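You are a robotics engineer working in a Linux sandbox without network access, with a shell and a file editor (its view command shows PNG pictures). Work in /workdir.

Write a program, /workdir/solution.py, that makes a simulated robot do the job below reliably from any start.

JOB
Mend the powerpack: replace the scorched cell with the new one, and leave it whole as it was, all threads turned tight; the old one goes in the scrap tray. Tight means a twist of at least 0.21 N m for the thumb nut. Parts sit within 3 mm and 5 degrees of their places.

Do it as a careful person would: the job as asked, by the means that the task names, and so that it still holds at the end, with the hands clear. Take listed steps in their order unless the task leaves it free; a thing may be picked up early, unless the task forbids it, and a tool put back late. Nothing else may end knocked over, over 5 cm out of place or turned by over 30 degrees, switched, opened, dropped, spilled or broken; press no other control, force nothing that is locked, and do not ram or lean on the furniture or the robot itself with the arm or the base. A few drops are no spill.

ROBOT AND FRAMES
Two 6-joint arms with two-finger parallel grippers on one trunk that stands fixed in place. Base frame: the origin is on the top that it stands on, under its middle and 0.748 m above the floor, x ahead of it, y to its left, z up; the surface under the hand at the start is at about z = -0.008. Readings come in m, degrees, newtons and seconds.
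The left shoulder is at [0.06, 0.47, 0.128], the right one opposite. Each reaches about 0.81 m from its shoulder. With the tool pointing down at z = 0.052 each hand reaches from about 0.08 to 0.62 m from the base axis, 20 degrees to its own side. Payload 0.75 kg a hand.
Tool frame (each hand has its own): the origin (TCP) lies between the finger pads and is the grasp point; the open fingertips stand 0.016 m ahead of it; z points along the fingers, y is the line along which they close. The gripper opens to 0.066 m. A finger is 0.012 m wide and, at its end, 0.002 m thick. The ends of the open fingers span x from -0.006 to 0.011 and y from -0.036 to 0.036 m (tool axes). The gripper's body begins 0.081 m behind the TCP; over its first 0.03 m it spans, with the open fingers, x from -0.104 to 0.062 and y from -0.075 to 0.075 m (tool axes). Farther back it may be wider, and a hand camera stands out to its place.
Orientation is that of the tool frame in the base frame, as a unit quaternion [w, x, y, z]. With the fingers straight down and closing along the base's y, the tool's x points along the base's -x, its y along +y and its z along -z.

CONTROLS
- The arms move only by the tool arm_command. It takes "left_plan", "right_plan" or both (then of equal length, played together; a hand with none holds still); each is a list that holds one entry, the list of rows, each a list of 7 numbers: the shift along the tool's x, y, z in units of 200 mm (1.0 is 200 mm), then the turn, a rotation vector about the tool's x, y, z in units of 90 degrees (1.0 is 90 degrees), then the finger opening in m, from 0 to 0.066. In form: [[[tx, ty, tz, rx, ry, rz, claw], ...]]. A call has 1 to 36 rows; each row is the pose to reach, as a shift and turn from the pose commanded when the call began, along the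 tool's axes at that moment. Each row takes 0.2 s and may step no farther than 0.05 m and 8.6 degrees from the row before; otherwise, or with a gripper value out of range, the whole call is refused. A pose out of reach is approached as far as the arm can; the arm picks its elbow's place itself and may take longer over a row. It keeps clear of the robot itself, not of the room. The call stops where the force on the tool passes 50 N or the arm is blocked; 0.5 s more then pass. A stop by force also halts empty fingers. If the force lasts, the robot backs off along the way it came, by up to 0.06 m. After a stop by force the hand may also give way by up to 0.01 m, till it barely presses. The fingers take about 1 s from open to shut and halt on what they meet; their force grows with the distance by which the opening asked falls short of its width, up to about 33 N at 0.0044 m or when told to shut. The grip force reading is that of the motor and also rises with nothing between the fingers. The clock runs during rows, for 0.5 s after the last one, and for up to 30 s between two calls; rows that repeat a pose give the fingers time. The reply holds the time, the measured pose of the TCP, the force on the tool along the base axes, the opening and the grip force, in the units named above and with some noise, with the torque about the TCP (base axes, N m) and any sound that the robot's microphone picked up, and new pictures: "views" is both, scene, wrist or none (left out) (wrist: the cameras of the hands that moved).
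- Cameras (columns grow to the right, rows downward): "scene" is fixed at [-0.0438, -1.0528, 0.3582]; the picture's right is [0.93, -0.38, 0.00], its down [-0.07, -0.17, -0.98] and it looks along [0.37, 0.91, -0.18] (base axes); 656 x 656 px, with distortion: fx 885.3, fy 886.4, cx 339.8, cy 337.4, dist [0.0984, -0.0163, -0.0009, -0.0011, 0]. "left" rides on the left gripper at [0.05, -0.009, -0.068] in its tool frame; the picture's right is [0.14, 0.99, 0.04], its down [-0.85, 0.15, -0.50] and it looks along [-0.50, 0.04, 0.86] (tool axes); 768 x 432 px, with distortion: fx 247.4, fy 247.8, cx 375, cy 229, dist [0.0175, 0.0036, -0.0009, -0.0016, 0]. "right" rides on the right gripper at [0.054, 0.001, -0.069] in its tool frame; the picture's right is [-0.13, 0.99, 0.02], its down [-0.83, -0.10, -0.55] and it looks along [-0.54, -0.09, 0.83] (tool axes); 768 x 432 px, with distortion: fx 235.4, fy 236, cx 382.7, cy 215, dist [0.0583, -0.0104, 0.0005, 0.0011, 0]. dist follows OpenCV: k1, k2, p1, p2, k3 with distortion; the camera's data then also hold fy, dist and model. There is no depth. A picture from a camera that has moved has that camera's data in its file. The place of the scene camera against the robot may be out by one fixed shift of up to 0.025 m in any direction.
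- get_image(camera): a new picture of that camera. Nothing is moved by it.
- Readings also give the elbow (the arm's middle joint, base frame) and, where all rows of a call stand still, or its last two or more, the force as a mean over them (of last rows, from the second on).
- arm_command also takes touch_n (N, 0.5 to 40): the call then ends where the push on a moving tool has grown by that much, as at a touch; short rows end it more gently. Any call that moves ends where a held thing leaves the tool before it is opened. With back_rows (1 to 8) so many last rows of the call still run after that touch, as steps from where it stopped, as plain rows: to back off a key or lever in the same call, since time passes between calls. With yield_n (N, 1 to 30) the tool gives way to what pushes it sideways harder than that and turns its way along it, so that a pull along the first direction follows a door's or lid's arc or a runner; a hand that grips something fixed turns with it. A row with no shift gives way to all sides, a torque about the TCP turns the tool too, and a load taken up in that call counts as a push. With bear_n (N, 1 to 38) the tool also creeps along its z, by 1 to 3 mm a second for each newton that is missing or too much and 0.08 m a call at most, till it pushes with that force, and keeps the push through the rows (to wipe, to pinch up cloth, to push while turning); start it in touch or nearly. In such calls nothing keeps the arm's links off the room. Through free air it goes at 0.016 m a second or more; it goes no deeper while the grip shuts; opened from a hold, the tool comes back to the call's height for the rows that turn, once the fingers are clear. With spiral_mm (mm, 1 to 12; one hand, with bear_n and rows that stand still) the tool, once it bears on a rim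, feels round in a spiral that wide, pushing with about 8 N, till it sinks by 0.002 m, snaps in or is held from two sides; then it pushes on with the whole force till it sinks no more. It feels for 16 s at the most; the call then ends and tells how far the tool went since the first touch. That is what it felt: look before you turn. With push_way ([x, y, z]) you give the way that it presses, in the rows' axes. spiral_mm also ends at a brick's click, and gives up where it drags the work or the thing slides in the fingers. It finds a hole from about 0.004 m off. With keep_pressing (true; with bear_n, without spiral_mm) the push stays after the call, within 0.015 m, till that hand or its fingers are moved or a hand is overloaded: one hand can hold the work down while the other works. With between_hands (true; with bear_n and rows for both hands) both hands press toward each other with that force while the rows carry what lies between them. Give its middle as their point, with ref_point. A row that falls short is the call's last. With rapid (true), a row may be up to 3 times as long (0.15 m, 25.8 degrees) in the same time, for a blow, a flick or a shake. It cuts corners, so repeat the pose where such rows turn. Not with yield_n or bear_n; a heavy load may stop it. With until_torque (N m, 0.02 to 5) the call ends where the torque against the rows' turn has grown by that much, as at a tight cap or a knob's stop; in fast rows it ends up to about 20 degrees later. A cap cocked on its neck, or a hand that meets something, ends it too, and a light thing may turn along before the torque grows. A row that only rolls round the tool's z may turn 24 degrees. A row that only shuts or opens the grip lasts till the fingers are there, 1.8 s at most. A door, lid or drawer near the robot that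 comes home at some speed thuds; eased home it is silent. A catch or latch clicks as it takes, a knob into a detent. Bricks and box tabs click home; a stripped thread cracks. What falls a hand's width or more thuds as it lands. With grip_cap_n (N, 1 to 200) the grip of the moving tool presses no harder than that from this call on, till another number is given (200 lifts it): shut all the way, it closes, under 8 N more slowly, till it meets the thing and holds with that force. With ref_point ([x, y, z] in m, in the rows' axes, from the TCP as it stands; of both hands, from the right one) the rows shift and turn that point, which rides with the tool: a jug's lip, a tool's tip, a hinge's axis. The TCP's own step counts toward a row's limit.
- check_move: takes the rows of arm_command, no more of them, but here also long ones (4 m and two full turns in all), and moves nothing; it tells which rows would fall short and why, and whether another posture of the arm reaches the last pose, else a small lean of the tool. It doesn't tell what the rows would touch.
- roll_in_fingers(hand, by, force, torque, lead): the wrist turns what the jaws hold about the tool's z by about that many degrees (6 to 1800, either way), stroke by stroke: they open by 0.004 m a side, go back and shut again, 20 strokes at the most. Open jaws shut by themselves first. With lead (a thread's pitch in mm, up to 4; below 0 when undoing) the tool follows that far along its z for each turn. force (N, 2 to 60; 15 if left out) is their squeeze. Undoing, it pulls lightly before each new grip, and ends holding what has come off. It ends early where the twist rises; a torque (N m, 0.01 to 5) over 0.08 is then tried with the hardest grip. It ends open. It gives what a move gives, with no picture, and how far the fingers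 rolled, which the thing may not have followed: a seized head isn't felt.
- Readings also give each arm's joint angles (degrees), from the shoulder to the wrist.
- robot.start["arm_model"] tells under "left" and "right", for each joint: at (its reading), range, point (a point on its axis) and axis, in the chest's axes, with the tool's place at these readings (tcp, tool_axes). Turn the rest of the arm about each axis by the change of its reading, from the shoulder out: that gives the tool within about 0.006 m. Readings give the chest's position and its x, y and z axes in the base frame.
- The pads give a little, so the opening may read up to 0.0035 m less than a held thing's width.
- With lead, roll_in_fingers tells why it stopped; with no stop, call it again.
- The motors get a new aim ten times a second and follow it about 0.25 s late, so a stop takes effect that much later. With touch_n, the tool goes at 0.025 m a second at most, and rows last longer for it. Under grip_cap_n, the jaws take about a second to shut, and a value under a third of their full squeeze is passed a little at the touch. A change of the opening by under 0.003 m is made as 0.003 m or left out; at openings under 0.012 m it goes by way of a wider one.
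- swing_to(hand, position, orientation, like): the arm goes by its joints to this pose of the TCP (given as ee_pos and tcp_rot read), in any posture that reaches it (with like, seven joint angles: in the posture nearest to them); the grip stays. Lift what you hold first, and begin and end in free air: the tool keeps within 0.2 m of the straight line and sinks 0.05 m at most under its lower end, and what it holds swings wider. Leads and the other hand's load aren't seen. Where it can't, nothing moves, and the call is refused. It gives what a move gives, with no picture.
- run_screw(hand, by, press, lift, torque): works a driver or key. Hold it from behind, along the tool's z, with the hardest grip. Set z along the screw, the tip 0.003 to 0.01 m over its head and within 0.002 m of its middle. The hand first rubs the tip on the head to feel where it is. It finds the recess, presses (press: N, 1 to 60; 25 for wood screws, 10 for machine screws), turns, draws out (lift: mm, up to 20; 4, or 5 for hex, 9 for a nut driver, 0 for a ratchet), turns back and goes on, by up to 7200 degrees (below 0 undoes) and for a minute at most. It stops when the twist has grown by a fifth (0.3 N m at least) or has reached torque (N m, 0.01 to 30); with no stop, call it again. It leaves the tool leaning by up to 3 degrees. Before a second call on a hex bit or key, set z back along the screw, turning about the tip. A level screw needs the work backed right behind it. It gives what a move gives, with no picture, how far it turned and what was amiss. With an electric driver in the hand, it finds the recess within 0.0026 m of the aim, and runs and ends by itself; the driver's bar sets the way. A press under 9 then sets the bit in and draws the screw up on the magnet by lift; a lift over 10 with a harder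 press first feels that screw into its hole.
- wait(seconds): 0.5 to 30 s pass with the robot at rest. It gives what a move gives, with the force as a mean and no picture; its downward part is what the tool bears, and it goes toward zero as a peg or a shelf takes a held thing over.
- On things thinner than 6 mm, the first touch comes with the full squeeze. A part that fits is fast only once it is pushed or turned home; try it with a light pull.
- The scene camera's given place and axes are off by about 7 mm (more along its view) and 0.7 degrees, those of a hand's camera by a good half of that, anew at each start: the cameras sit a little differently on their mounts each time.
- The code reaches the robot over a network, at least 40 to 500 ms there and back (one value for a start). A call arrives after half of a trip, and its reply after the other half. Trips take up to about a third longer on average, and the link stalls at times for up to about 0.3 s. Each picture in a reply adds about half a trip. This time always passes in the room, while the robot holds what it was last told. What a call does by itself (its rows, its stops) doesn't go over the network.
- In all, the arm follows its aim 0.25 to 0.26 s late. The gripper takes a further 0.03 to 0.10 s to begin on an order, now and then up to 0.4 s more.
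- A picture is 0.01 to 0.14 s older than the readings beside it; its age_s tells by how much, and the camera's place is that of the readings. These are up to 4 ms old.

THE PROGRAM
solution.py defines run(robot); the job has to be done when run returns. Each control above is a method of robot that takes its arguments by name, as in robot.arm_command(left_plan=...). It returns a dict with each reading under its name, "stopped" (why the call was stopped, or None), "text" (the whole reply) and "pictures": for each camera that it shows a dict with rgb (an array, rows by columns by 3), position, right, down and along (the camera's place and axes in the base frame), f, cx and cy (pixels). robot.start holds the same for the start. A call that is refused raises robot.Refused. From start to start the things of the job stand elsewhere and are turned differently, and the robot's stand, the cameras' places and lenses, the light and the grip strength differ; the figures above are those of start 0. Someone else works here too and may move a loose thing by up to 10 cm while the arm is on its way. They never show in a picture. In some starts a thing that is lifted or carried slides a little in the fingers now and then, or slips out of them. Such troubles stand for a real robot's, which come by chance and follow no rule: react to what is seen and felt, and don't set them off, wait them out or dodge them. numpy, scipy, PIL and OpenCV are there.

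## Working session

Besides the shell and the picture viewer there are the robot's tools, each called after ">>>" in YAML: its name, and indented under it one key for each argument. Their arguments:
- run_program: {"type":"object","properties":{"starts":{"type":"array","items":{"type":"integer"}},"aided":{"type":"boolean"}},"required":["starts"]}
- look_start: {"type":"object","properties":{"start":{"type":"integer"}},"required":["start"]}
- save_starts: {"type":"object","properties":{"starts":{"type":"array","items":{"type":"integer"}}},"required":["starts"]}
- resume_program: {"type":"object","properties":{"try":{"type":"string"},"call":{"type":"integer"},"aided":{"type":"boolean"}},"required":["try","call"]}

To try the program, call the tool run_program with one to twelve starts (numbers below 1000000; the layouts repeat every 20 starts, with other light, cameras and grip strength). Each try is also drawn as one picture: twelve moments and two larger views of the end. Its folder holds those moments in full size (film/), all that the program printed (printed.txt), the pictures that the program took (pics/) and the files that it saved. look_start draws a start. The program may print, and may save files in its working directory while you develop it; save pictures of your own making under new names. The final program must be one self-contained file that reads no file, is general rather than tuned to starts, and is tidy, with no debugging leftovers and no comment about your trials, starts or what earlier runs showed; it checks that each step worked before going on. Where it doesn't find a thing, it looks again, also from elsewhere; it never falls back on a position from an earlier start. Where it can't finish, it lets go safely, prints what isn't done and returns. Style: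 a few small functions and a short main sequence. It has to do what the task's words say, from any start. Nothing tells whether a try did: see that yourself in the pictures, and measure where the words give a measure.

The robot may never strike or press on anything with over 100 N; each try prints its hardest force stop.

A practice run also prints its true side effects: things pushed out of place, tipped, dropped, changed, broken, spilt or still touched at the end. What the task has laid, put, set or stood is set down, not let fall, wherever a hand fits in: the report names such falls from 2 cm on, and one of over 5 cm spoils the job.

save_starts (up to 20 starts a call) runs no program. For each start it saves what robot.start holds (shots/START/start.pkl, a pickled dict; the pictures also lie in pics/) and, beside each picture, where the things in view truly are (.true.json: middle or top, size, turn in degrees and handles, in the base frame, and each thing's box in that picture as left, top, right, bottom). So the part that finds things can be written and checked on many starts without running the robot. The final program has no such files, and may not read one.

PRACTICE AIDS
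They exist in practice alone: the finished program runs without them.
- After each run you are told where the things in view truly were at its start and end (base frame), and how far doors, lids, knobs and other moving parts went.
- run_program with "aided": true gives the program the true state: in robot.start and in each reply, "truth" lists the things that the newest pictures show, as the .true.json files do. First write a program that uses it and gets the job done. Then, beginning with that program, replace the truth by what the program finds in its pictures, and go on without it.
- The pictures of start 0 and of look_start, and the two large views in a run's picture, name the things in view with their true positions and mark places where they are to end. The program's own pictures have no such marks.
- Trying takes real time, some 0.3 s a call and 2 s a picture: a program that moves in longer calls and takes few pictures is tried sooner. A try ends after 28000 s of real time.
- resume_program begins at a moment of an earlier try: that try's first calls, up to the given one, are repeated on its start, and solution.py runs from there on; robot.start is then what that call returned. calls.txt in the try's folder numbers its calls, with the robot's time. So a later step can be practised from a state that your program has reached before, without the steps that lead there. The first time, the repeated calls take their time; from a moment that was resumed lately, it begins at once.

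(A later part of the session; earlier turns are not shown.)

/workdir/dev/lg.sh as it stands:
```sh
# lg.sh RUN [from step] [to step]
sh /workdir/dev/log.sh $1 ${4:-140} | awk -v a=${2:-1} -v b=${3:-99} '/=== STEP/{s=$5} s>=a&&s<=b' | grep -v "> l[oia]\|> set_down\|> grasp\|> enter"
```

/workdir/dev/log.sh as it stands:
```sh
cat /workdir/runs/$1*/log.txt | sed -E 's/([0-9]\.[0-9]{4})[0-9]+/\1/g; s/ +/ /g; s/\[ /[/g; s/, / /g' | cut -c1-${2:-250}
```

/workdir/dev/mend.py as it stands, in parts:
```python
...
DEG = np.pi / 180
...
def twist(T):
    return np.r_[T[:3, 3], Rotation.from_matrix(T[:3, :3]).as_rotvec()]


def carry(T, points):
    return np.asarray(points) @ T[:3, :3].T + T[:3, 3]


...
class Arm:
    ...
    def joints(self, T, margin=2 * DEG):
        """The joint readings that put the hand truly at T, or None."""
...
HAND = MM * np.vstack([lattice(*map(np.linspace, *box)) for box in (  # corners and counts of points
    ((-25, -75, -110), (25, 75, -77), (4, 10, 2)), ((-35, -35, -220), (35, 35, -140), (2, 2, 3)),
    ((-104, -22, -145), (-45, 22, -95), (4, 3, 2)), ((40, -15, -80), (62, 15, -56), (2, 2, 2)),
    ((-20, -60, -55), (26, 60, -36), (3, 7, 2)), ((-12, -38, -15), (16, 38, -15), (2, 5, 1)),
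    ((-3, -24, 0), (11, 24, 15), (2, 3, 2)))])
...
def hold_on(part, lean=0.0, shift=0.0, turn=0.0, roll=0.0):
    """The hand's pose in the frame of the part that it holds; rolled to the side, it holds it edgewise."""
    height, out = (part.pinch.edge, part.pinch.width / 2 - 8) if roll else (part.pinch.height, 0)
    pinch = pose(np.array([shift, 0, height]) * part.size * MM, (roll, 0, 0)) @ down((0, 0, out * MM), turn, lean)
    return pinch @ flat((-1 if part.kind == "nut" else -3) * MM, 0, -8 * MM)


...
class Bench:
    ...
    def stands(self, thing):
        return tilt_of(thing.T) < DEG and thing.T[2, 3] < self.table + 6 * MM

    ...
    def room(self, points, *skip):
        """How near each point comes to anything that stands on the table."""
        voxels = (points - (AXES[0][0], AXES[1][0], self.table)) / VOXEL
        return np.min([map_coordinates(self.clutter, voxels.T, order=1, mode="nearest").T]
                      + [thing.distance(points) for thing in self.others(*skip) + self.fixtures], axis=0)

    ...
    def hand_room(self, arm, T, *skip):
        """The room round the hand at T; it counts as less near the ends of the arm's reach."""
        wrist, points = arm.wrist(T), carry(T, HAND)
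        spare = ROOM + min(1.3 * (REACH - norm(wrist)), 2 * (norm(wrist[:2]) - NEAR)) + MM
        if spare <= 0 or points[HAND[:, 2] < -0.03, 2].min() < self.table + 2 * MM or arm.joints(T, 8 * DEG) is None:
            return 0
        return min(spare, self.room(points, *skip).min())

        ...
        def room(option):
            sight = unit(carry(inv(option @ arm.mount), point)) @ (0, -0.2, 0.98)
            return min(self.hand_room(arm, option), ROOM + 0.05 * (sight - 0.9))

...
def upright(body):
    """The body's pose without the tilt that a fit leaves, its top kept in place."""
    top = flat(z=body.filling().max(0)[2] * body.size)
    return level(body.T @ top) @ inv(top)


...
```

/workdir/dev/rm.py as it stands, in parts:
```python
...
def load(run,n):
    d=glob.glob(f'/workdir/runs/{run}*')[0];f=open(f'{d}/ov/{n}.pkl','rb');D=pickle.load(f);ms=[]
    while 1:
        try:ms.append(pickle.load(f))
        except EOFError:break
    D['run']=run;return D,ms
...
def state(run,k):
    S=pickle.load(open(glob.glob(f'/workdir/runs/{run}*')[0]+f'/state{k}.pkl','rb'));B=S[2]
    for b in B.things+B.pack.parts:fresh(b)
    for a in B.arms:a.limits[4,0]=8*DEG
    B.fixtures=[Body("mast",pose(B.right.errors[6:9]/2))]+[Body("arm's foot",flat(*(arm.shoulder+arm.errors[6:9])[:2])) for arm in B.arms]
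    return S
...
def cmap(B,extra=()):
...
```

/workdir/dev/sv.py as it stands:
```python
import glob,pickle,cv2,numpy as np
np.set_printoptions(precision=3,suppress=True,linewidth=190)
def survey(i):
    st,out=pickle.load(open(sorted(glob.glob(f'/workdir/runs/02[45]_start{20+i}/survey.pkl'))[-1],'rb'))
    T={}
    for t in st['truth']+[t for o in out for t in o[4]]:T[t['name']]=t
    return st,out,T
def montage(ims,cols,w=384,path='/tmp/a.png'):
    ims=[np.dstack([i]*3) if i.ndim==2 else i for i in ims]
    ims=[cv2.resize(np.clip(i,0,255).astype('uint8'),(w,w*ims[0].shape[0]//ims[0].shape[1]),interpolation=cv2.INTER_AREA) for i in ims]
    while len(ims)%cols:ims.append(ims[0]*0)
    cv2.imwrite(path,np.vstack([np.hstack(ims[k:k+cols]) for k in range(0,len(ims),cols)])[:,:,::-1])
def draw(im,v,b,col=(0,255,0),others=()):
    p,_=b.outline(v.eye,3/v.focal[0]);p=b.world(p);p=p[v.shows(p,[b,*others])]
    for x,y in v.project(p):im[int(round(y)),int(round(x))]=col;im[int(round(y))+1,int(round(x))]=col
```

```bash
cd /workdir; sh dev/lg.sh 056_start73 13 14 190 | grep -v 'stroke\|settle'; sh dev/lg.sh 056_start79 12 14 190 | grep -v 'stroke\|settle'
```

```text
[404 p95] === STEP 13 put_on board t1204 cpu173
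[406 p96] match pack 0.92 c1.00 d [-0.1 1.4 1. -0.1 0.3 0.1] err[1.7 -0.1 1. ] tilt0 
[406 p96] match pack 0.92 c1.00 d [-0. -0. 0. -0. 0.1 0. ] err[1.7 -0.3 0.8] tilt0 
[408 p97] match board 0.68 c0.67 d [0.1 -1.9 1.3 -0. -0.1 0.2] err[2.5 -0.8 1.7] tilt0 
[408 p97] match board 0.68 c0.67 d [0. -0. -0. -0. -0. 0.] err[2.5 -0.8 1.6] tilt0 
[410 p98] match board 0.72 c0.75 d [0. 1. 0.2 0.1 -0.4 0.1] err[3. 0.1 1.3] tilt0 
[410 p98] match board 0.72 c0.75 d [0.1 0. -0.1 0.1 -0.1 0. ] err[3. 0.1 1. ] tilt0 
[416 p98] dip [0.4 -0.5 3.3 -0. 0.5 0.2] lag1.38
[417 p98] set_claw gap 0.0367
[418 p98] arm_command STOP stopped in row 4 (left hand): the held thing left the tool; the commanded pose is now the measured one
[419 p98] TROUBLE in lift stopped in row 4 (left hand): the held thing left the tool; the commanded pose is now the measured one
[419 p98] SAID put on board: stopped in row 4 (left hand): the held thing left the tool; the commanded pose is now the measured one
[422 p99] match pack 0.93 c1.00 d [-0.4 0.1 0.9 -0.1 0.2 -0.1] err[1.9 -0.6 1.1] tilt0 
[422 p99] match pack 0.93 c1.00 d [0. -0. 0. -0. 0.1 -0. ] err[1.8 -0.8 0.8] tilt0 
[422 p99] > seek board t1246
[428 p102] match board 0.68 c0.82 d [-4.7 0.8 0.8 0.3 -0.4 0.6] err[2.5 -0.7 0.7] tilt0 mytilt0
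[428 p102] match board 0.68 c0.82 d [0. 0. -0. -0. -0. 0.] err[2.5 -0.7 0.7] tilt0 mytilt0
[430 p103] match board 0.68 c0.67 d [0.1 0.4 1.6 -0. -0.2 0.1] err[2.8 -0.4 1.9] tilt0 
[430 p103] match board 0.68 c0.67 d [0. -0. -0. -0. -0. -0.] err[2.8 -0.4 1.8] tilt0 
[432 p104] match board 0.66 c0.86 d [2. 54.8 0.9 0.1 -0.1 -0.6] err[3.2 0.5 2.9] tilt0 
[432 p104] match board 0.68 c0.86 d [0. 0. -0.1 0.1 -0. -0. ] err[3.2 0.5 2.7] tilt0 
[432 p104] TROUBLE in grasp the board has moved
[432 p104] SAID put on board: the board has moved
[434 p105] match pack 0.92 c1.00 d [-0.9 -0.2 0.9 -0. 0.2 -0. ] err[1.8 -0.5 1.1] tilt0 
[434 p105] match pack 0.92 c1.00 d [-0. -0. 0. -0. 0.2 -0. ] err[1.8 -0.6 0.8] tilt0 
[436 p106] match board 0.69 c0.67 d [0.7 -0.6 2. 0. -0.2 -0.2] err[3.5 -0.4 2.4] tilt0 
[436 p106] match board 0.69 c0.67 d [0. -0. -0. 0. -0. 0.] err[3.5 -0.4 2.3] tilt0 
[436 p106] SAID put on board: there is no room for the hand
[438 p107] match pack 0.92 c1.00 d [-1.1 -0.4 0.8 -0.1 0.3 0. ] err[1.7 -0.2 0.9] tilt0 
[438 p107] match pack 0.92 c1.00 d [0. -0. 0. -0. 0.2 0. ] err[1.6 -0.3 0.6] tilt0 
[440 p108] match board 0.70 c0.67 d [0.4 -0.1 1.7 0. -0.2 0.1] err[3.7 -0.7 2. ] tilt0 
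[440 p108] match board 0.70 c0.67 d [0. 0. -0. 0. -0.1 -0. ] err[3.8 -0.8 1.8] tilt0 
[440 p108] SAID put on board: there is no room for the hand
[440 p108] END t1305 cpu186
[372 p90] === STEP 12 put_on pad t1174 cpu159
[374 p91] match pack 0.94 c1.00 d [-1.2 -0.5 -0.1 -0.1 0.3 -0.1] err[-9.3 -5.1 -0.9] tilt0 
[374 p91] match pack 0.94 c1.00 d [-0.1 -0. 0.1 -0. 0.1 -0. ] err[-9.3 -5.1 -0.9] tilt0 
[376 p92] match pad 0.97 c1.00 d [-1.1 -0.1 2. 0. 0.1 0.2] err[-5.3 -5.5 1.7] tilt0 
[376 p92] match pad 0.97 c1.00 d [-0.1 -0. 0.1 0. 0. 0. ] err[-5.3 -5.5 1.7] tilt0 
[378 p93] match pad 0.97 c1.00 d [0. 0. -0.3 -0. 0. -0. ] err[-5.3 -5.5 1.5] tilt0 
[378 p93] match pad 0.97 c1.00 d [0. -0. 0. -0. 0. 0.] err[-5.3 -5.5 1.5] tilt0 
[383 p93] dip [0. 0.7 -0.7 0.2 0. -0.2] lag0.02
[384 p93] set_claw gap 0.0345
[386 p94] match pad 0.35 c0.60 d [0. 0.1 -1. -0.1 1.4 -1.5] err[45.7 23.4 11.3] tilt8 
[386 p94] check_load x3.2 z8.1 pitch-1.4
[389 p95] match pad 0.00 c0.60 d [0. 0. 0. 0. 0. -0.] err[-31.7 -59.9 15.8] tilt6 
[389 p95] check_load x3.2 z8.1 pitch-1.4
[396 p95] dip [-0.4 -0.7 -5.8 0.6 0.5 0.1] lag0.06
[397 p96] match pad 0.40 c0.60 d [0.1 -0. 0.2 0.1 2.6 0.2] err[-32.8 -59.4 -2.6] tilt4 
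[397 p96] check_load x2.7 z7.9 pitch-4.0
[403 p96] dip [1.1 0.7 -5.3 0.9 0.4 -0.1] lag0.17
[404 p97] match pad 0.45 c0.60 d [0.1 -0. -0.2 0.1 2.9 0.2] err[-33.1 -59.8 -3.7] tilt4 
[404 p97] check_load x2.1 z8.1 pitch-6.9
[408 p97] dip [-0.4 -0. -7.2 0.9 0.7 0.2] lag0.15
[409 p98] match pad 0.39 c0.60 d [0.1 -0. 0.4 0.1 3.2 0.1] err[-33.2 -60.2 -3.3] tilt5 
[409 p98] check_load x1.5 z7.8 pitch-10.1
[411 p98] dip [-0. -0.1 -6.6 0.3 0.6 0.2] lag0.18
[412 p99] match pad 0.00 c0.60 d [-0. 0. 0. -0. 0. -0.] err[-31.7 -60.5 3.3] tilt5 
[412 p99] check_load x1.5 z7.8 pitch-10.1
[413 p99] slide [1.1 0.6 5.3 -0.4 -0.5 0.3] lag0.35
[414 p99] dip [1.2 -0.2 12.9 -0.5 -0.4 0.2] lag2.57
[414 p99] TROUBLE in set_down the pad does not come to rest where it should
[414 p99] SAID put on pad: the pad does not come to rest where it should
[415 p99] slide [0.1 -1. 1.5 0. 0.1 -0.5] lag-2.72
[416 p100] match pad 0.00 c0.40 d [0. 0. -0. 0. -0. -0.] err[-31. -57.7 12.7] tilt21 
[416 p100] check_load x1.5 z7.8 pitch-10.1
[416 p100] spot [340. 510. -0.2 0. 0. 30. ]
[419 p101] match pad 0.00 c0.40 d [0. 0. -0. 0. 0. -0.] err[45.2 24.5 -2.7] tilt14 
[419 p101] check_load x1.5 z7.8 pitch-10.1
[421 p101] dip [2.4 -0.6 0.1 -0.2 -0.5 -0.3] lag1.20
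[425 p102] match pack 0.93 c1.00 d [0.3 -0.3 0.1 0.2 0.3 0.1] err[-10.2 -5.8 -0.9] tilt0 
[425 p102] match pack 0.94 c1.00 d [-0.1 0. 0.1 0. 0.1 -0. ] err[-10.2 -5.8 -0.9] tilt0 
[427 p103] match pad 0.93 c1.00 d [-60.4 -0.5 1.9 -0. 0. -0.1] err[-5.6 -4.2 1.6] tilt0 
[427 p103] match pad 0.95 c1.00 d [0. -0. 0. -0. 0. 0.] err[-5.6 -4.2 1.6] tilt0 
[429 p104] match pad 0.88 c1.00 d [0. 0. 1.2 0.7 0. 0. ] err[-5.5 -4.2 0.8] tilt0 
[429 p104] match pad 0.91 c1.00 d [-0.1 0. 0.1 0.6 0. -0. ] err[-5.6 -4.2 0.7] tilt0 
[432 p105] match pad 0.97 c1.00 d [1.1 0.2 0.1 0. 0.1 0.1] err[-4.7 -3.4 1.1] tilt0 
[432 p105] match pad 0.97 c1.00 d [0.1 0. -0. 0. 0.1 -0. ] err[-4.6 -3.4 1. ] tilt0 
[437 p105] dip [0.2 -0.7 0.1 0.1 0.1 -0.1] lag-0.18
[438 p105] set_claw gap 0.0342
[440 p106] match pad 0.96 c1.00 d [0. 0. -0.1 0. 0. 0.2] err[-5.3 -4.6 1.6] tilt9 
[440 p106] check_load x2.2 z9.6 pitch-24.1
[440 p106] spot [260. 220. -0.2 0. 0. 0. ]
[442 p107] match pad 0.97 c1.00 d [0. 0. 0. -0. -0. 0.2] err[-7.8 -5. -0.1] tilt7 
[442 p107] check_load x2.2 z9.6 pitch-24.1
[444 p107] dip [-0.6 -0.5 0. 0.2 0.4 -0.3] lag1.11
[448 p108] match pad 0.97 c1.00 d [-0.7 0.2 0.8 -0. 0. -0.2] err[-8.3 -4.3 0.6] tilt0 
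[448 p108] match pad 0.97 c1.00 d [-0. -0. 0.1 -0. 0. 0. ] err[-8.3 -4.3 0.6] tilt0 
[450 p109] match pad 0.97 c1.00 d [0.2 0.3 0.3 0. 0.1 -0.1] err[-8.1 -4. 0.8] tilt0 
[450 p109] match pad 0.97 c1.00 d [0.1 -0. 0. 0. 0.1 0. ] err[-8.1 -4. 0.8] tilt0 
[457 p109] dip [-0.6 -0.1 -0.4 -0.1 0.6 -0.1] lag0.03
[458 p109] set_claw gap 0.0342
[460 p110] match pad 0.95 c0.99 d [-0. -0. -0.7 -0. 0. 0.1] err[-8.3 -4.2 1. ] tilt7 
[460 p110] check_load x1.9 z8.5 pitch0.7
[462 p111] match pad 0.92 c1.00 d [0. 0. -0.2 0. 0. 0.2] err[-8.6 -5.8 0.5] tilt1 
[462 p111] check_load x1.9 z8.6 pitch0.6
[467 p111] dip [0.6 0. -9.9 0.7 1.2 0.1] lag-0.34
[468 p112] match pad 0.93 c1.00 d [0. -0. 0. 0.1 -0. 0.2] err[-8.9 -6.1 -0.1] tilt1 
[468 p112] check_load x1.9 z8.6 pitch0.7
[469 p112] slide [1. 0.5 -2. 0.2 -0.1 0. ] lag-1.02
[470 p112] dip [0.8 0.1 -0.6 0.5 0.4 0.1] lag1.10
[471 p112] === STEP 13 put_on board t1451 cpu172
[473 p113] match pack 0.94 c1.00 d [-0.7 0.7 0.3 0.3 0.4 -0. ] err[-10.1 -6. -0.8] tilt0 
[473 p113] match pack 0.95 c1.00 d [-0.1 0. 0.1 0. 0.1 0. ] err[-10.2 -6. -1. ] tilt0 
[475 p114] match board 0.70 c0.58 d [-0.5 0.5 0.5 -0. 0.3 -0.2] err[-7.8 -4.6 -0.2] tilt0 
[475 p114] match board 0.70 c0.58 d [-0.1 -0. 0.2 -0. 0.1 0. ] err[-7.8 -4.7 -0.3] tilt0 
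[477 p115] match board 0.73 c0.60 d [0.5 0.1 -0.3 0.1 0.2 0. ] err[-7.2 -4.6 -0.2] tilt0 
[477 p115] match board 0.73 c0.60 d [-0. -0. 0. 0. 0. 0.] err[-7.2 -4.6 -0.3] tilt0 
[486 p115] dip [0.8 -0.5 1.9 -0.5 0. 0.1] lag0.89
[487 p115] set_claw gap 0.0381
[489 p116] match board 0.76 c0.20 d [0.2 -0.1 0.6 0.2 0.1 -0.1] err[-7.7 -4.9 0.9] tilt8 
[489 p116] check_load x4.1 z9.6 pitch-0.1
[490 p116] arm_command STOP stopped in row 6 (left hand): the held thing left the tool; the commanded pose is now the measured one
[491 p116] SAID put on board: stopped in row 6 (left hand): the held thing left the tool; the commanded pose is now the measured one
[494 p117] match pack 0.95 c1.00 d [-1.7 0.3 0.2 0.2 0.2 0. ] err[-10. -4.9 -0.5] tilt0 
[494 p117] match pack 0.95 c1.00 d [0.2 0. -0.2 0. 0.2 0. ] err[-10.2 -5.4 -1.1] tilt0 
[494 p117] > seek board t1512
[500 p120] match board 0.38 c0.76 d [-4.3 -11.7 3.6 10.7 -178.5 0. ] err[-16.3 -6.2 -11.3] tilt0 mytilt179
[500 p120] match board 0.47 c0.80 d [-8.5 -0. -0.1 0. -0.3 0. ] err[-7.9 -5.2 -10.9] tilt0 mytilt179
[503 p121] match board 0.34 c0.58 d [2. 0.6 -0.1 0. 0. 0. ] err[-5.8 -5.6 -0.1] tilt0 
[508 p121] dip [0.2 -0.3 0.1 0. 0.4 -0.1] lag-0.15
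[509 p121] set_claw gap 0.0378
[511 p122] match board 0.81 c0.40 d [-0.7 -0.1 11.4 -0.2 0.6 -0.2] err[-5.7 -6. -7. ] tilt8 
[511 p122] check_load x3.0 z19.7 pitch1.2
[511 p122] spot [180. 240. 18.7 120. ]
[514 p123] match board 0.86 c0.70 d [-0.1 0. 0.1 0. -0. -0.2] err[-12.3 -8.8 0.7] tilt41 
[514 p123] check_load x2.9 z19.8 pitch1.1
[516 p123] arm_command STOP stopped in row 24 (left hand): the held thing left the tool; the commanded pose is now the measured one
[517 p123] TROUBLE in dip stopped in row 24 (left hand): the held thing left the tool; the commanded pose is now the measured one
[517 p123] SAID put on board: stopped in row 24 (left hand): the held thing left the tool; the commanded pose is now the measured one
[518 p123] TROUBLE in locate there is no room for the hand
[518 p123] SAID put on board: there is no room for the hand
[518 p123] TROUBLE in locate there is no room for the hand
[518 p123] SAID put on board: there is no room for the hand
[518 p123] END t1598 cpu186
```

View /workdir/runs/056_start73/ov/108.jpg

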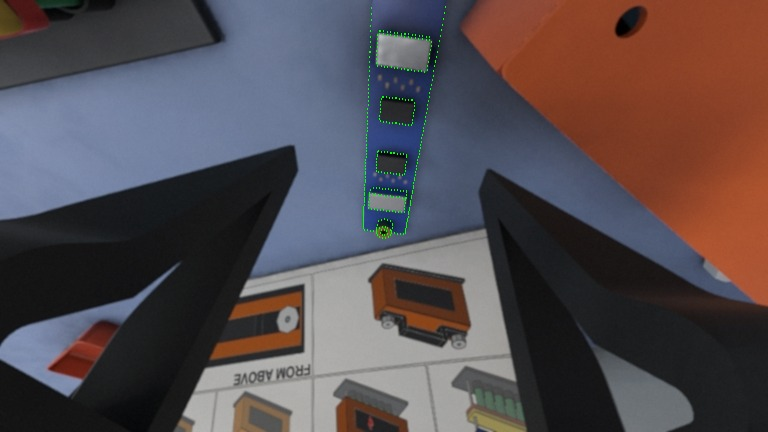

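```bash
cd /workdir; f() { sh dev/lg.sh $1 $2 $3 170 | grep -v 'stroke\|settle\|TROUBLE\|SAID' | awk '{k=$1$2$3$4; if (k==p && $3=="match") {b=$0} else {if (b) print b; b=$0}; p=k} END {print b}'; }; f 056_start69 6 7; f 056_start70 13 15; f 056_start74 15 16;  f 056_start79 6 7
```

```text
[190 p48] === STEP 6 take_off board t657 cpu134
[190 p48] spot [320. 370. -0.4 0. 0. 0. ]
[192 p49] match pack 0.75 c0.67 d [-0. 0. 0. 0. 0. 0.] err[-4.4 -7.3 -1.7] tilt0 
[194 p50] match board 0.83 c0.60 d [-0.5 0.5 0.5 0. -0.1 -0. ] err[-4.9 -7.7 -0.2] tilt0 
[197 p50] dip [1. -0.5 -1. -0. 0.1 -0.1] lag-0.10
[198 p50] set_claw gap 0.039
[199 p50] slide [0.3 -0.8 -0.1 -0. -0.1 -0. ] lag-2.50
[200 p51] match board 0.82 c0.41 d [-0.3 0.2 0.1 0.3 -0. 0.1] err[-4.6 -7.3 -0.6] tilt0 
[200 p51] check_load x2.9 z6.7 pitch0.2
[201 p51] arm_command STOP stopped in row 18 (left hand): the held thing left the tool; the commanded pose is now the measured one
[203 p51] spot [320. 370. -0.4 0. 0. 0. ]
[203 p51] > seek board t693
[209 p54] match board 0.73 c0.81 d [-0. 0. -0. -0. 0. 0.] err[0.1 -7.3 -1.5] tilt0 mytilt1
[211 p55] match board 0.72 c0.67 d [0. 0. -0. 0.1 0. -0. ] err[0.4 -7.7 -0.8] tilt0 
[213 p56] match board 0.80 c0.78 d [-0. 0. 0. 0.1 0. 0. ] err[0.1 -7.5 -1.1] tilt0 
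[217 p56] dip [0.9 -0.4 2.3 -0.5 -0.5 0. ] lag0.90
[218 p56] set_claw gap 0.039
[220 p57] match board 0.82 c0.44 d [0.4 0.2 0.4 0.4 0.1 0.1] err[-0.1 -7.8 0.2] tilt8 
[220 p57] check_load x3.5 z9.9 pitch-0.5
[222 p58] match board 0.82 c0.45 d [0. 0.2 -0. 0.3 -0. 0.1] err[0.3 -7.7 0.5] tilt8 
[222 p58] check_load x3.5 z9.9 pitch-0.5
[224 p58] dip [-1.1 0.5 -0. 0.2 0.3 -0. ] lag1.26
[225 p58] === STEP 7 take_off pad t753 cpu142
[225 p58] spot [360. 300. -0.4 0. 0. 0. ]
[227 p59] match pack 0.96 c1.00 d [-0.1 0. 0.1 0. 0.1 0. ] err[-4.6 -7.6 -1.1] tilt0 
[229 p60] match pad 0.97 c1.00 d [-0.7 0.3 0.2 0. 0.1 -0. ] err[-4.8 -7.7 0.8] tilt0 
[237 p60] dip [-0.4 0.2 -3.4 0.1 0.3 0. ] lag-0.29
[238 p60] set_claw gap 0.0352
[239 p60] slide [0.3 0.2 3.2 -0.2 -0.2 -0.2] lag-2.05
[240 p61] match pad 0.97 c1.00 d [0. 0.2 0.2 -0. 0. 0. ] err[-4.8 -8.3 0.8] tilt0 
[240 p61] check_load x3.3 z4.5 pitch0.2
[242 p62] match pad 0.97 c1.00 d [0. 0.2 0. -0.1 0.1 0. ] err[-1.8 -8.3 1.3] tilt7 
[242 p62] check_load x3.3 z4.4 pitch0.1
[244 p62] dip [-0.8 -0.9 0.5 -0.1 -0. -0.2] lag1.37
[397 p98] === STEP 13 put_on board t1241 cpu182
[399 p99] match pack 0.95 c1.00 d [-0.1 0. 0. 0. -0. -0. ] err[-3.5 -0.2 1.4] tilt0 
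[402 p100] match board 0.71 c0.67 d [0.1 0. -0.2 0.1 -0.1 -0. ] err[-1.5 -1.8 -1. ] tilt0 
[404 p101] match board 0.75 c0.75 d [-0. -0. 0.1 0.1 0. 0. ] err[-2.5 -1.8 0.3] tilt0 
[412 p101] dip [0.9 -1.5 1.8 -0.9 0. -0.1] lag0.79
[413 p101] set_claw gap 0.0422
[415 p102] match board 0.75 c0.65 d [0.4 0.1 0.1 0.6 0.3 0.1] err[-2.9 -1.7 1.3] tilt6 
[415 p102] check_load x4.2 z9.5 pitch-0.3
[416 p102] arm_command STOP heard: thud | stopped in row 20 (left hand): the held thing left the tool; the commanded pose is now the measured one
[420 p103] match pack 0.95 c1.00 d [-0. 0. 0. 0. -0. 0.] err[-3.5 -0.4 1.3] tilt0 
[420 p103] > seek board t1296
[426 p106] match board 0.74 c0.85 d [0. 0. -0. 0. -0. 0.] err[-2.7 -2. 0.4] tilt0 mytilt0
[428 p107] match board 0.72 c0.67 d [0. -0. -0. 0. -0. -0.] err[-2.3 -2.2 0.5] tilt0 
[430 p108] match board 0.73 c0.75 d [-0. 0. 0. -0. 0. -0.] err[-2.6 -2.2 0.9] tilt0 
[435 p108] dip [-0.3 -0.7 1.4 -0.4 -0.2 0.2] lag0.80
[436 p108] set_claw gap 0.0422
[438 p109] match board 0.80 c0.60 d [0.3 0.1 0.7 -0. 0.2 -0.1] err[-2.7 -1.3 1.9] tilt8 
[438 p109] check_load x3.1 z9.2 pitch-0.5
[440 p110] match board 0.78 c0.60 d [0.1 0.1 -0. 0.1 -0. -0.1] err[-3.9 -1.6 1.2] tilt0 
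[440 p110] check_load x3.0 z9.3 pitch-0.5
[442 p110] dip [0.2 -0.7 -10.9 1.1 0.5 0. ] lag-0.30
[443 p111] match board 0.74 c0.40 d [0. 0.1 0.1 0.1 -1.4 -0. ] err[-3.5 -1.8 0.8] tilt1 
[443 p111] check_load x3.1 z9.2 pitch0.9
[444 p111] slide [-0. -0.8 -0.7 0.1 -0.1 0. ] lag-0.41
[445 p111] dip [0.1 -0.8 -0.9 0.9 0.2 0. ] lag1.23
[446 p111] === STEP 14 put_on hood t1362 cpu192
[448 p112] match pack 0.70 c0.67 d [-0.7 -0. 0.8 -0. 0.2 -0. ] err[-3.5 -0.1 0.7] tilt0 
[451 p113] match hood 0.98 c1.00 d [0. 0. -0. 0. 0.1 0. ] err[-3.3 -1.7 1.3] tilt0 
[453 p114] match hood 0.98 c1.00 d [0. -0. 0. -0. 0. 0.] err[-2.8 -2. 0.9] tilt0 
[459 p114] dip [-1.6 0.2 -2.2 -0.2 0.7 -0.1] lag-0.35
[460 p114] set_claw gap 0.0601
[462 p115] match hood 0.99 c1.00 d [-0. 0. 0.1 -0. 0.2 0.1] err[-1.6 -1.7 2. ] tilt5 
[462 p115] check_load x0.9 z5.7 pitch0.5
[463 p115] arm_command STOP stopped in row 6 (left hand): the held thing left the tool; the commanded pose is now the measured one
[468 p116] match pack 0.71 c0.67 d [0.1 0. -0.1 0. -0. -0. ] err[-4.1 -0.7 -0.2] tilt0 
[468 p116] > seek hood t1415
[474 p119] match hood 0.00 c0.62 d [0. 0. 0. 0. 0. -0.] err[-5.2 -3.1 1.3] tilt0 mytilt0
[481 p122] match hood 0.00 c0.62 d [0. 0. 0. 0. 0. -0.] err[-5.2 -3.1 1.3] tilt0 mytilt0
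[488 p125] match hood 0.85 c0.86 d [0. -0. -0. -0. -0. -0.] err[-2.4 -1.7 0.6] tilt0 mytilt180
[495 p128] match hood 0.90 c0.68 d [-0. 0. -0. 0. -0. 0.] err[-2.2 -1.5 1.3] tilt0 mytilt180
[498 p129] match hood 0.98 c1.00 d [-0. 0.2 0.1 -0. -0.1 0.1] err[-2.2 -1.8 1. ] tilt0 
[501 p129] dip [-1.4 -0.7 0.2 -0. 0.1 -0.1] lag-0.03
[502 p129] set_claw gap 0.0601
[504 p130] match hood 0.00 c0.14 d [0. 0. 0. -0. 0. -0.] err[-3. -1.7 2.3] tilt5 
[504 p130] check_load x4.4 z8.3 pitch0.0
[504 p130] spot [440. 390. 95.1 150. ]
[507 p131] match hood 0.00 c0.24 d [-0. -0. 0. 0. 0. -0.] err[-2.1 -0.4 0.5] tilt42 
[507 p131] check_load x4.4 z8.3 pitch0.0
[509 p131] dip [-0.5 0.8 -0.5 -0.6 0.1 0.2] lag0.91
[511 p131] slide [0.3 0.4 -0.4 0.1 -0.1 -0.2] lag-0.14
[511 p131] > seek hood t1566
[518 p134] match hood 0.81 c0.71 d [-6.8 -2. -3.2 -9. -0.3 -0.8] err[-3.1 -1.4 2.2] tilt89 mytilt91
[525 p137] match hood 0.74 c0.55 d [0. 0. -0. 0. -0. -0.] err[-3.3 -1.4 1.7] tilt89 mytilt91
[528 p138] match pack 0.71 c0.67 d [-0. 0. 0. 0. 0. 0.] err[-3.7 -0.7 0.4] tilt0 
[530 p139] match pack 0.70 c0.67 d [-0. 0. 0. 0. 0. 0.] err[-3.7 -0.8 0.4] tilt0 
[530 p139] END t1638 cpu220
[398 p100] === STEP 15 put_on handle t1160 cpu161
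[400 p101] match pack 0.95 c1.00 d [-0. -0.2 0. -0.1 -0. -0. ] err[12.6 14.3 1.9] tilt0 
[402 p102] match handle 0.84 c0.87 d [-0. 0. 0. 0. 0. -0.] err[6.2 13.6 1. ] tilt0 
[404 p103] match handle 0.81 c0.83 d [-0. -0.1 0.1 -0.2 0.1 0. ] err[7. 13.5 0.1] tilt0 
[410 p103] dip [-0.8 -0.3 -1.6 -0.3 0.6 -0.3] lag-0.34
[411 p103] set_claw gap 0.0228
[412 p103] arm_command STOP stopped in row 7 (left hand): the held thing left the tool; the commanded pose is now the measured one
[416 p104] match pack 0.94 c1.00 d [-0. -0.2 0. -0.1 0. 0. ] err[12.6 14.3 2. ] tilt0 
[416 p104] > seek handle t1207
[422 p107] match handle 0.70 c0.76 d [0. 0. -0. 0. -0. 0.] err[5.7 13.6 0.9] tilt0 mytilt0
[424 p108] match handle 0.81 c0.87 d [-0.1 -0. 0.1 -0. 0.1 0. ] err[5.5 13.3 0.9] tilt0 
[426 p109] match handle 0.80 c0.83 d [-0. -0.1 0.1 -0.2 0.1 0. ] err[6.5 13.2 -0.1] tilt0 
[431 p109] dip [-0.2 0.2 -0.3 0.2 -0.3 -0.1] lag-0.12
[432 p109] set_claw gap 0.0228
[434 p110] match handle 0.59 c0.87 d [-0.1 -0.2 0.1 -0.6 -0.4 -0.1] err[6.9 13.7 0.3] tilt6 
[434 p110] check_load x2.6 z7.5 pitch0.2
[436 p111] match handle 0.59 c0.74 d [-0.1 -0.2 0.1 -0.6 -0.5 -0.2] err[13.5 13.3 4. ] tilt1 
[436 p111] check_load x2.9 z7.4 pitch0.8
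[440 p111] dip [0.1 -0.1 -8. 0.6 0.9 -0.2] lag-0.12
[441 p112] match handle 0.60 c0.73 d [-0.2 -0.2 0. -0.5 -0.3 -0.2] err[14.2 13.1 4.4] tilt2 
[441 p112] check_load x3.3 z7.4 pitch1.0
[442 p112] slide [0.4 -0.3 -3.2 0.1 0.3 -0.1] lag-2.45
[443 p112] dip [0.5 -0.2 0.2 0.8 0.5 -0.2] lag1.09
[444 p112] === STEP 16 put_on nut t1280 cpu169
[446 p113] match pack 0.78 c0.74 d [0. -0.1 -0. -0. 0. 0. ] err[12.6 14.3 2.1] tilt0 
[448 p114] match nut 0.79 c1.00 d [0.1 0. -0.1 -0. -0. -0.1] err[3.7 15.6 1.7] tilt0 
[450 p115] match nut 0.81 c1.00 d [0. -0. -0. -0. 0. -0.] err[3.5 15.5 1.6] tilt0 
[455 p115] dip [0. -0.2 -0.6 -0.1 -0.1 0.2] lag-0.22
[456 p115] set_claw gap 0.0256
[458 p116] match nut 0.78 c1.00 d [-0. 0. -0.6 -0.1 0.4 -0. ] err[3.7 16.1 2.1] tilt5 
[458 p116] check_load x1.0 z7.9 pitch-0.4
[460 p117] match nut 0.70 c1.00 d [-0. 0. 0.1 -0.1 -0. 0. ] err[12. 14.5 3.1] tilt0 
[460 p117] check_load x1.0 z7.8 pitch-0.4
[460 p117] match pack 0.76 c0.55 d [0.2 0.3 -0.2 0. 0. -0.1] err[12.8 13.7 2.2] tilt0 
[460 p117] match stud 0.75 c0.00 d [0.4 0.9 -0. -0. -0. 0. ] 
[463 p117] dip [0.2 0.1 -7.2 0.6 0.7 -0.1] lag0.23
[464 p118] match nut 0.68 c1.00 d [-0.1 0. 0. -0.1 0.6 -0. ] err[11.9 14.1 2.9] tilt0 
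[464 p118] check_load x1.0 z7.8 pitch-1.0
[468 p119] match pack 0.67 c0.51 d [-0.5 -0.1 0. -0.1 0.2 0. ] err[12.3 14.3 0.6] tilt0 
[471 p120] match nut 0.86 c1.00 d [0.1 -0.3 4.4 0.1 -0. 18.7] err[11.8 14.2 2.6] tilt0 
[475 p120] dip [-0.8 -1.2 -3.6 0.1 -0. -0.1] lag-0.31
[476 p120] set_claw gap 0.0256
[477 p121] PEEK begin nut [445. 203. 125.] inhand [4.4 18.1 6.9] base [397. 130. 61.] {'yaw': -123.0} [456.3 217.8 132. 129.1]
[479 p122] PEEK pre nut [444. 203. 124.] inhand [-10.3 15.8 7.4] base [396. 130. 60.] {'yaw': -123.0} [455.7 217.8 131.4 175. ]
[481 p123] PEEK post nut [444. 203. 124.] inhand [3.9 18.6 7.4] base [396. 130. 61.] {'yaw': -123.0} [455.9 217.8 131.5 129.5]
[483 p124] PEEK pre nut [443. 203. 124.] inhand [-10.9 15.8 7.4] base [396. 130. 61.] {'yaw': -123.0} [455.3 217.8 131.4 174.7]
[485 p125] PEEK post nut [444. 204. 123.] inhand [3.2 17.8 8.6] base [396. 130. 60.] {'yaw': -123.0} [455.7 217.7 131.7 129.5]
[487 p126] PEEK pre nut [443. 203. 123.] inhand [-11.2 15.7 8.7] base [396. 130. 61.] {'yaw': -123.0} [455.6 217.7 131.7 175.1]
[489 p127] PEEK post nut [444. 204. 123.] inhand [2.9 17.8 8.6] base [396. 130. 61.] {'yaw': -123.0} [455.9 217.5 131.7 129.3]
[499 p128] PEEK pre nut [443. 204. 122.] inhand [-11.4 15.6 9.6] base [396. 131. 61.] {'yaw': -123.0} [455.7 218.5 131.7 175. ]
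[501 p129] PEEK post nut [443. 204. 122.] inhand [2.8 18.5 9.7] base [396. 131. 61.] {'yaw': -123.0} [455.5 217.9 131.8 129.5]
[520 p130] PEEK pre nut [443. 204. 121.] inhand [-11.5 15.2 10.6] base [395. 131. 61.] {'yaw': -123.0} [455.8 218.2 131.7 175.2]
[522 p131] PEEK post nut [443. 204. 121.] inhand [2.2 18.5 10.6] base [396. 131. 60.] {'yaw': -123.0} [455.8 217.5 131.7 129.7]
[529 p132] PEEK before force nut [444. 203. 121.] inhand [15.4 -8.9 10.7] base [396. 130. 61.] {'yaw': -123.0} [454.8 217.1 131.7 22.6]
[532 p133] PEEK force nut [443. 204. 121.] inhand [13.9 -10.3 10. ] base [396. 131. 61.] {'yaw': -123.0} [453.4 217.7 130.9 16.5]
[534 p134] PEEK end nut [444. 204. 121.] inhand [12.7 -10.5 9.8] base [396. 130. 60.] {'yaw': -123.0} [453.3 217.6 130.8 16.6]
[193 p48] === STEP 6 take_off board t666 cpu132
[193 p48] spot [260. 290. -0.2 0. 0. 0. ]
[195 p49] match pack 0.67 c0.48 d [0.1 -0. -0.1 -0. -0. 0. ] err[-9.5 -6.2 -1.9] tilt0 
[197 p50] match board 0.85 c0.67 d [-0.4 -0.2 0.7 -0. 0.1 0.1] err[-9. -5.9 -0.5] tilt0 
[202 p50] dip [0.1 -0.1 0.7 -0.2 -0.1 -0.1] lag-0.22
[203 p50] set_claw gap 0.0381
[204 p50] slide [0.7 -0.6 0.7 0. 0.1 0. ] lag-2.70
[205 p51] match board 0.73 c0.30 d [-0.1 -0. 0.2 -0. -0. 0.1] err[-9.1 -5.5 -0.1] tilt0 
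[205 p51] check_load x3.3 z7.5 pitch0.0
[206 p51] arm_command STOP heard: thud | stopped in row 27 (left hand): the held thing left the tool; the commanded pose is now the measured one
[208 p51] spot [260. 290. -0.2 0. 0. 0. ]
[208 p51] > seek board t713
[214 p54] match board 0.65 c0.69 d [0. 0. 0. 0. 0. -0.] err[-7.7 -4.5 -0.1] tilt0 mytilt0
[216 p55] match board 0.73 c0.66 d [-0. -0. 0.1 0. 0.1 0. ] err[-7.8 -4.3 -0.3] tilt0 
[218 p56] match board 0.72 c0.57 d [-0. -0. 0.1 0. 0.1 0. ] err[-7.7 -4.2 -0.4] tilt0 
[224 p56] dip [1.2 -0.7 1.7 -0.2 0. 0.2] lag0.89
[225 p56] set_claw gap 0.0381
[227 p57] match board 0.71 c0.32 d [-0.3 -0.1 0.3 -0.2 0.2 -0.1] err[-8.4 -5.1 1. ] tilt8 
[227 p57] check_load x5.0 z9.4 pitch-0.1
[229 p58] match board 0.76 c0.23 d [-0. -0.1 0.1 -0.1 0.1 -0.1] err[-8. -4.3 1.3] tilt9 
[229 p58] check_load x5.0 z9.4 pitch-0.2
[231 p58] dip [-0.3 -0.1 0.5 0.1 0.2 -0.1] lag1.34
[232 p58] === STEP 7 take_off pad t782 cpu143
[232 p58] spot [320. 500. -0.2 0. 0. 30. ]
[234 p59] match pack 0.96 c1.00 d [0. -0. -0. -0. 0.1 0. ] err[-9.5 -5.6 -0.9] tilt0 
[236 p60] match pad 0.97 c1.00 d [0. 0.1 -0.5 0. 0.3 0.1] err[-9.1 -6.2 -0.3] tilt0 
[240 p60] dip [-0.7 0. 0.4 -0.2 -0.4 -0.1] lag-0.12
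[241 p60] set_claw gap 0.0342
[242 p60] slide [0.4 -0.6 2.4 -0.3 -0.3 -0.1] lag-2.30
[243 p61] match pad 0.95 c1.00 d [0. -0. -0. -0.1 0.1 0.1] err[-9.2 -6.6 0.2] tilt0 
[243 p61] check_load x3.1 z8.5 pitch-0.0
[246 p62] match pad 0.96 c1.00 d [0. -0. 0.2 -0.1 0.1 0.1] err[-4.5 -4.9 2.3] tilt9 
[246 p62] check_load x3.1 z8.3 pitch-0.1
[248 p62] dip [1.6 1.1 1. 0.1 -0.2 0.3] lag1.25
```

```bash
cd /workdir/dev; cat > t_room.py <<'E'
from rm import *
n,p,B=state('056_start73',13)
D,ms=load('056_start73',108);b=[t for t in B.things if t.kind=='board'][0];b.T=ms[-1][0].T;b.T=upright(b)
print(twist(b.T)*1e3,B.table,B.stands(b))
for sh in(-73,-36,0,36,73):
  for turn in(0,np.pi):
    h=hold_on(b,0,sh,turn);T=b.T@h;pts=carry(T,HAND);r=B.room(pts,b)
    print(sh,round(turn),round(B.hand_room(B.left,T,b)*1e3),round(r.min()*1e3),HAND[r.argmin()]*1e3,pts[r.argmin()]*1e3,B.left.joints(T,8*DEG) is not None)
im=cmap(B)
n,p,B=state('056_start79',13)
cv2.imwrite('/tmp/a.png',np.hstack([im,cmap(B)])[:,:,::-1])
E
python t_room.py
```

```text
[ 270.8  280.2   -5.7    0.     0.  -520.8] -0.007405483821670364 True
-73 0 0 0 [-25.  75. -77.] [272.  366.   84.5] True
-73 3 0 0 [-25. -75. -77.] [223.5 393.8  84.5] True
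-36 0 0 0 [  8.3  75.  -77. ] [273.7 365.   84.5] True
-36 3 0 0 [-25. -75. -77.] [254.  376.3  84.5] True
0 0 0 0 [-104.   22. -145.] [374.5 246.1 152.5] True
0 3 0 9 [-25. -75. -77.] [283.8 359.2  84.5] False
36 0 -5 -5 [-104.  -22. -145.] [382.4 190.9 152.5] True
36 3 0 16 [ 62. -15. -80.] [359.1 246.8  87.5] False
73 0 -5 -5 [-25.   58.3 -77. ] [384.4 282.3  84.5] True
73 3 0 -5 [ 25. -75. -77.] [387.5 299.7  84.5] False
```

View /tmp/a.png

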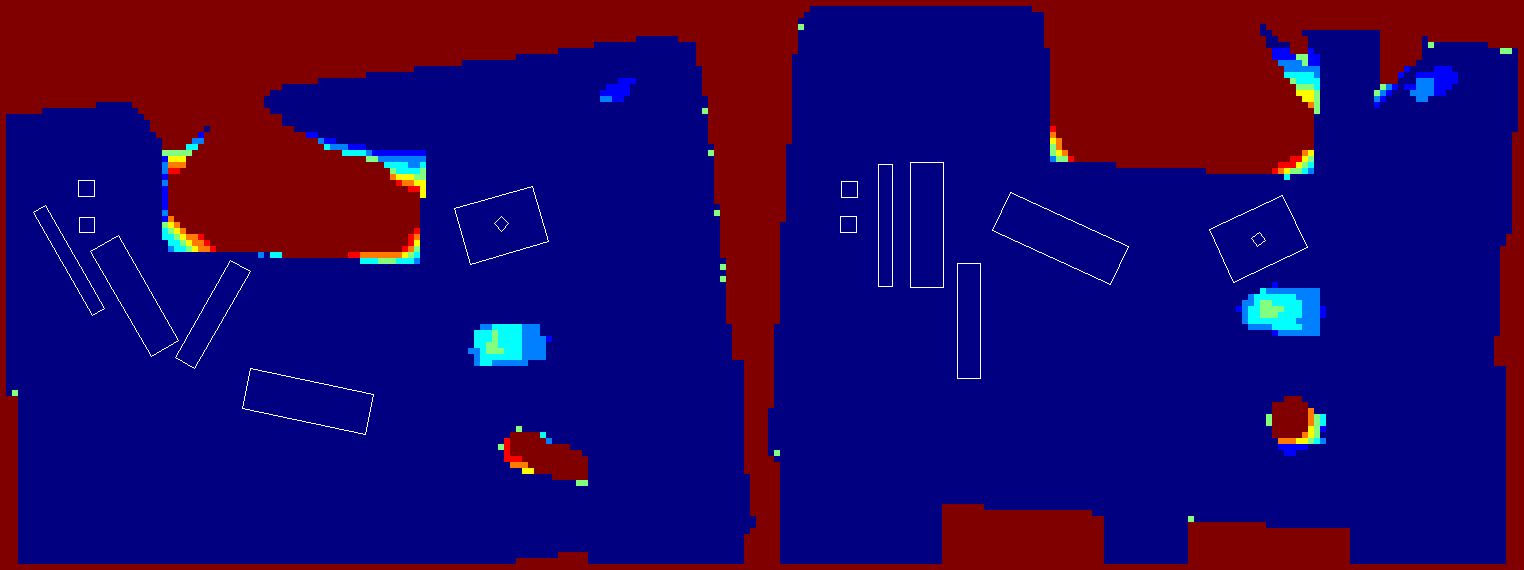

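```bash
cd /workdir/dev; cat > sheet.py <<'E'
import sys,glob,cv2,numpy as np
ims=[]
for a in sys.argv[1:]:
    r,ns=a.split(':');d=glob.glob(f'/workdir/runs/{r}*')[0]
    for n in ns.split(','):
        im=cv2.imread(f'{d}/ov/{n}.jpg')
        if im is None:
            import pickle;im=cv2.imdecode(pickle.load(open(f'{d}/ov/{n}.pkl','rb'))['png'],1)[:,:,::-1].copy()
        im=cv2.resize(im,(512,288),interpolation=cv2.INTER_AREA);cv2.putText(im,n,(5,20),0,.6,(0,255,255),2);ims.append(im)
while len(ims)%3:ims.append(ims[0]*0)
cv2.imwrite('/tmp/a.png',np.vstack([np.hstack(ims[i:i+3]) for i in range(0,len(ims),3)]))
E
python sheet.py 056_start70:117,118,119,126,127,128 056_start79:118,119,120 2>/dev/null
```

```text
(no output)
```

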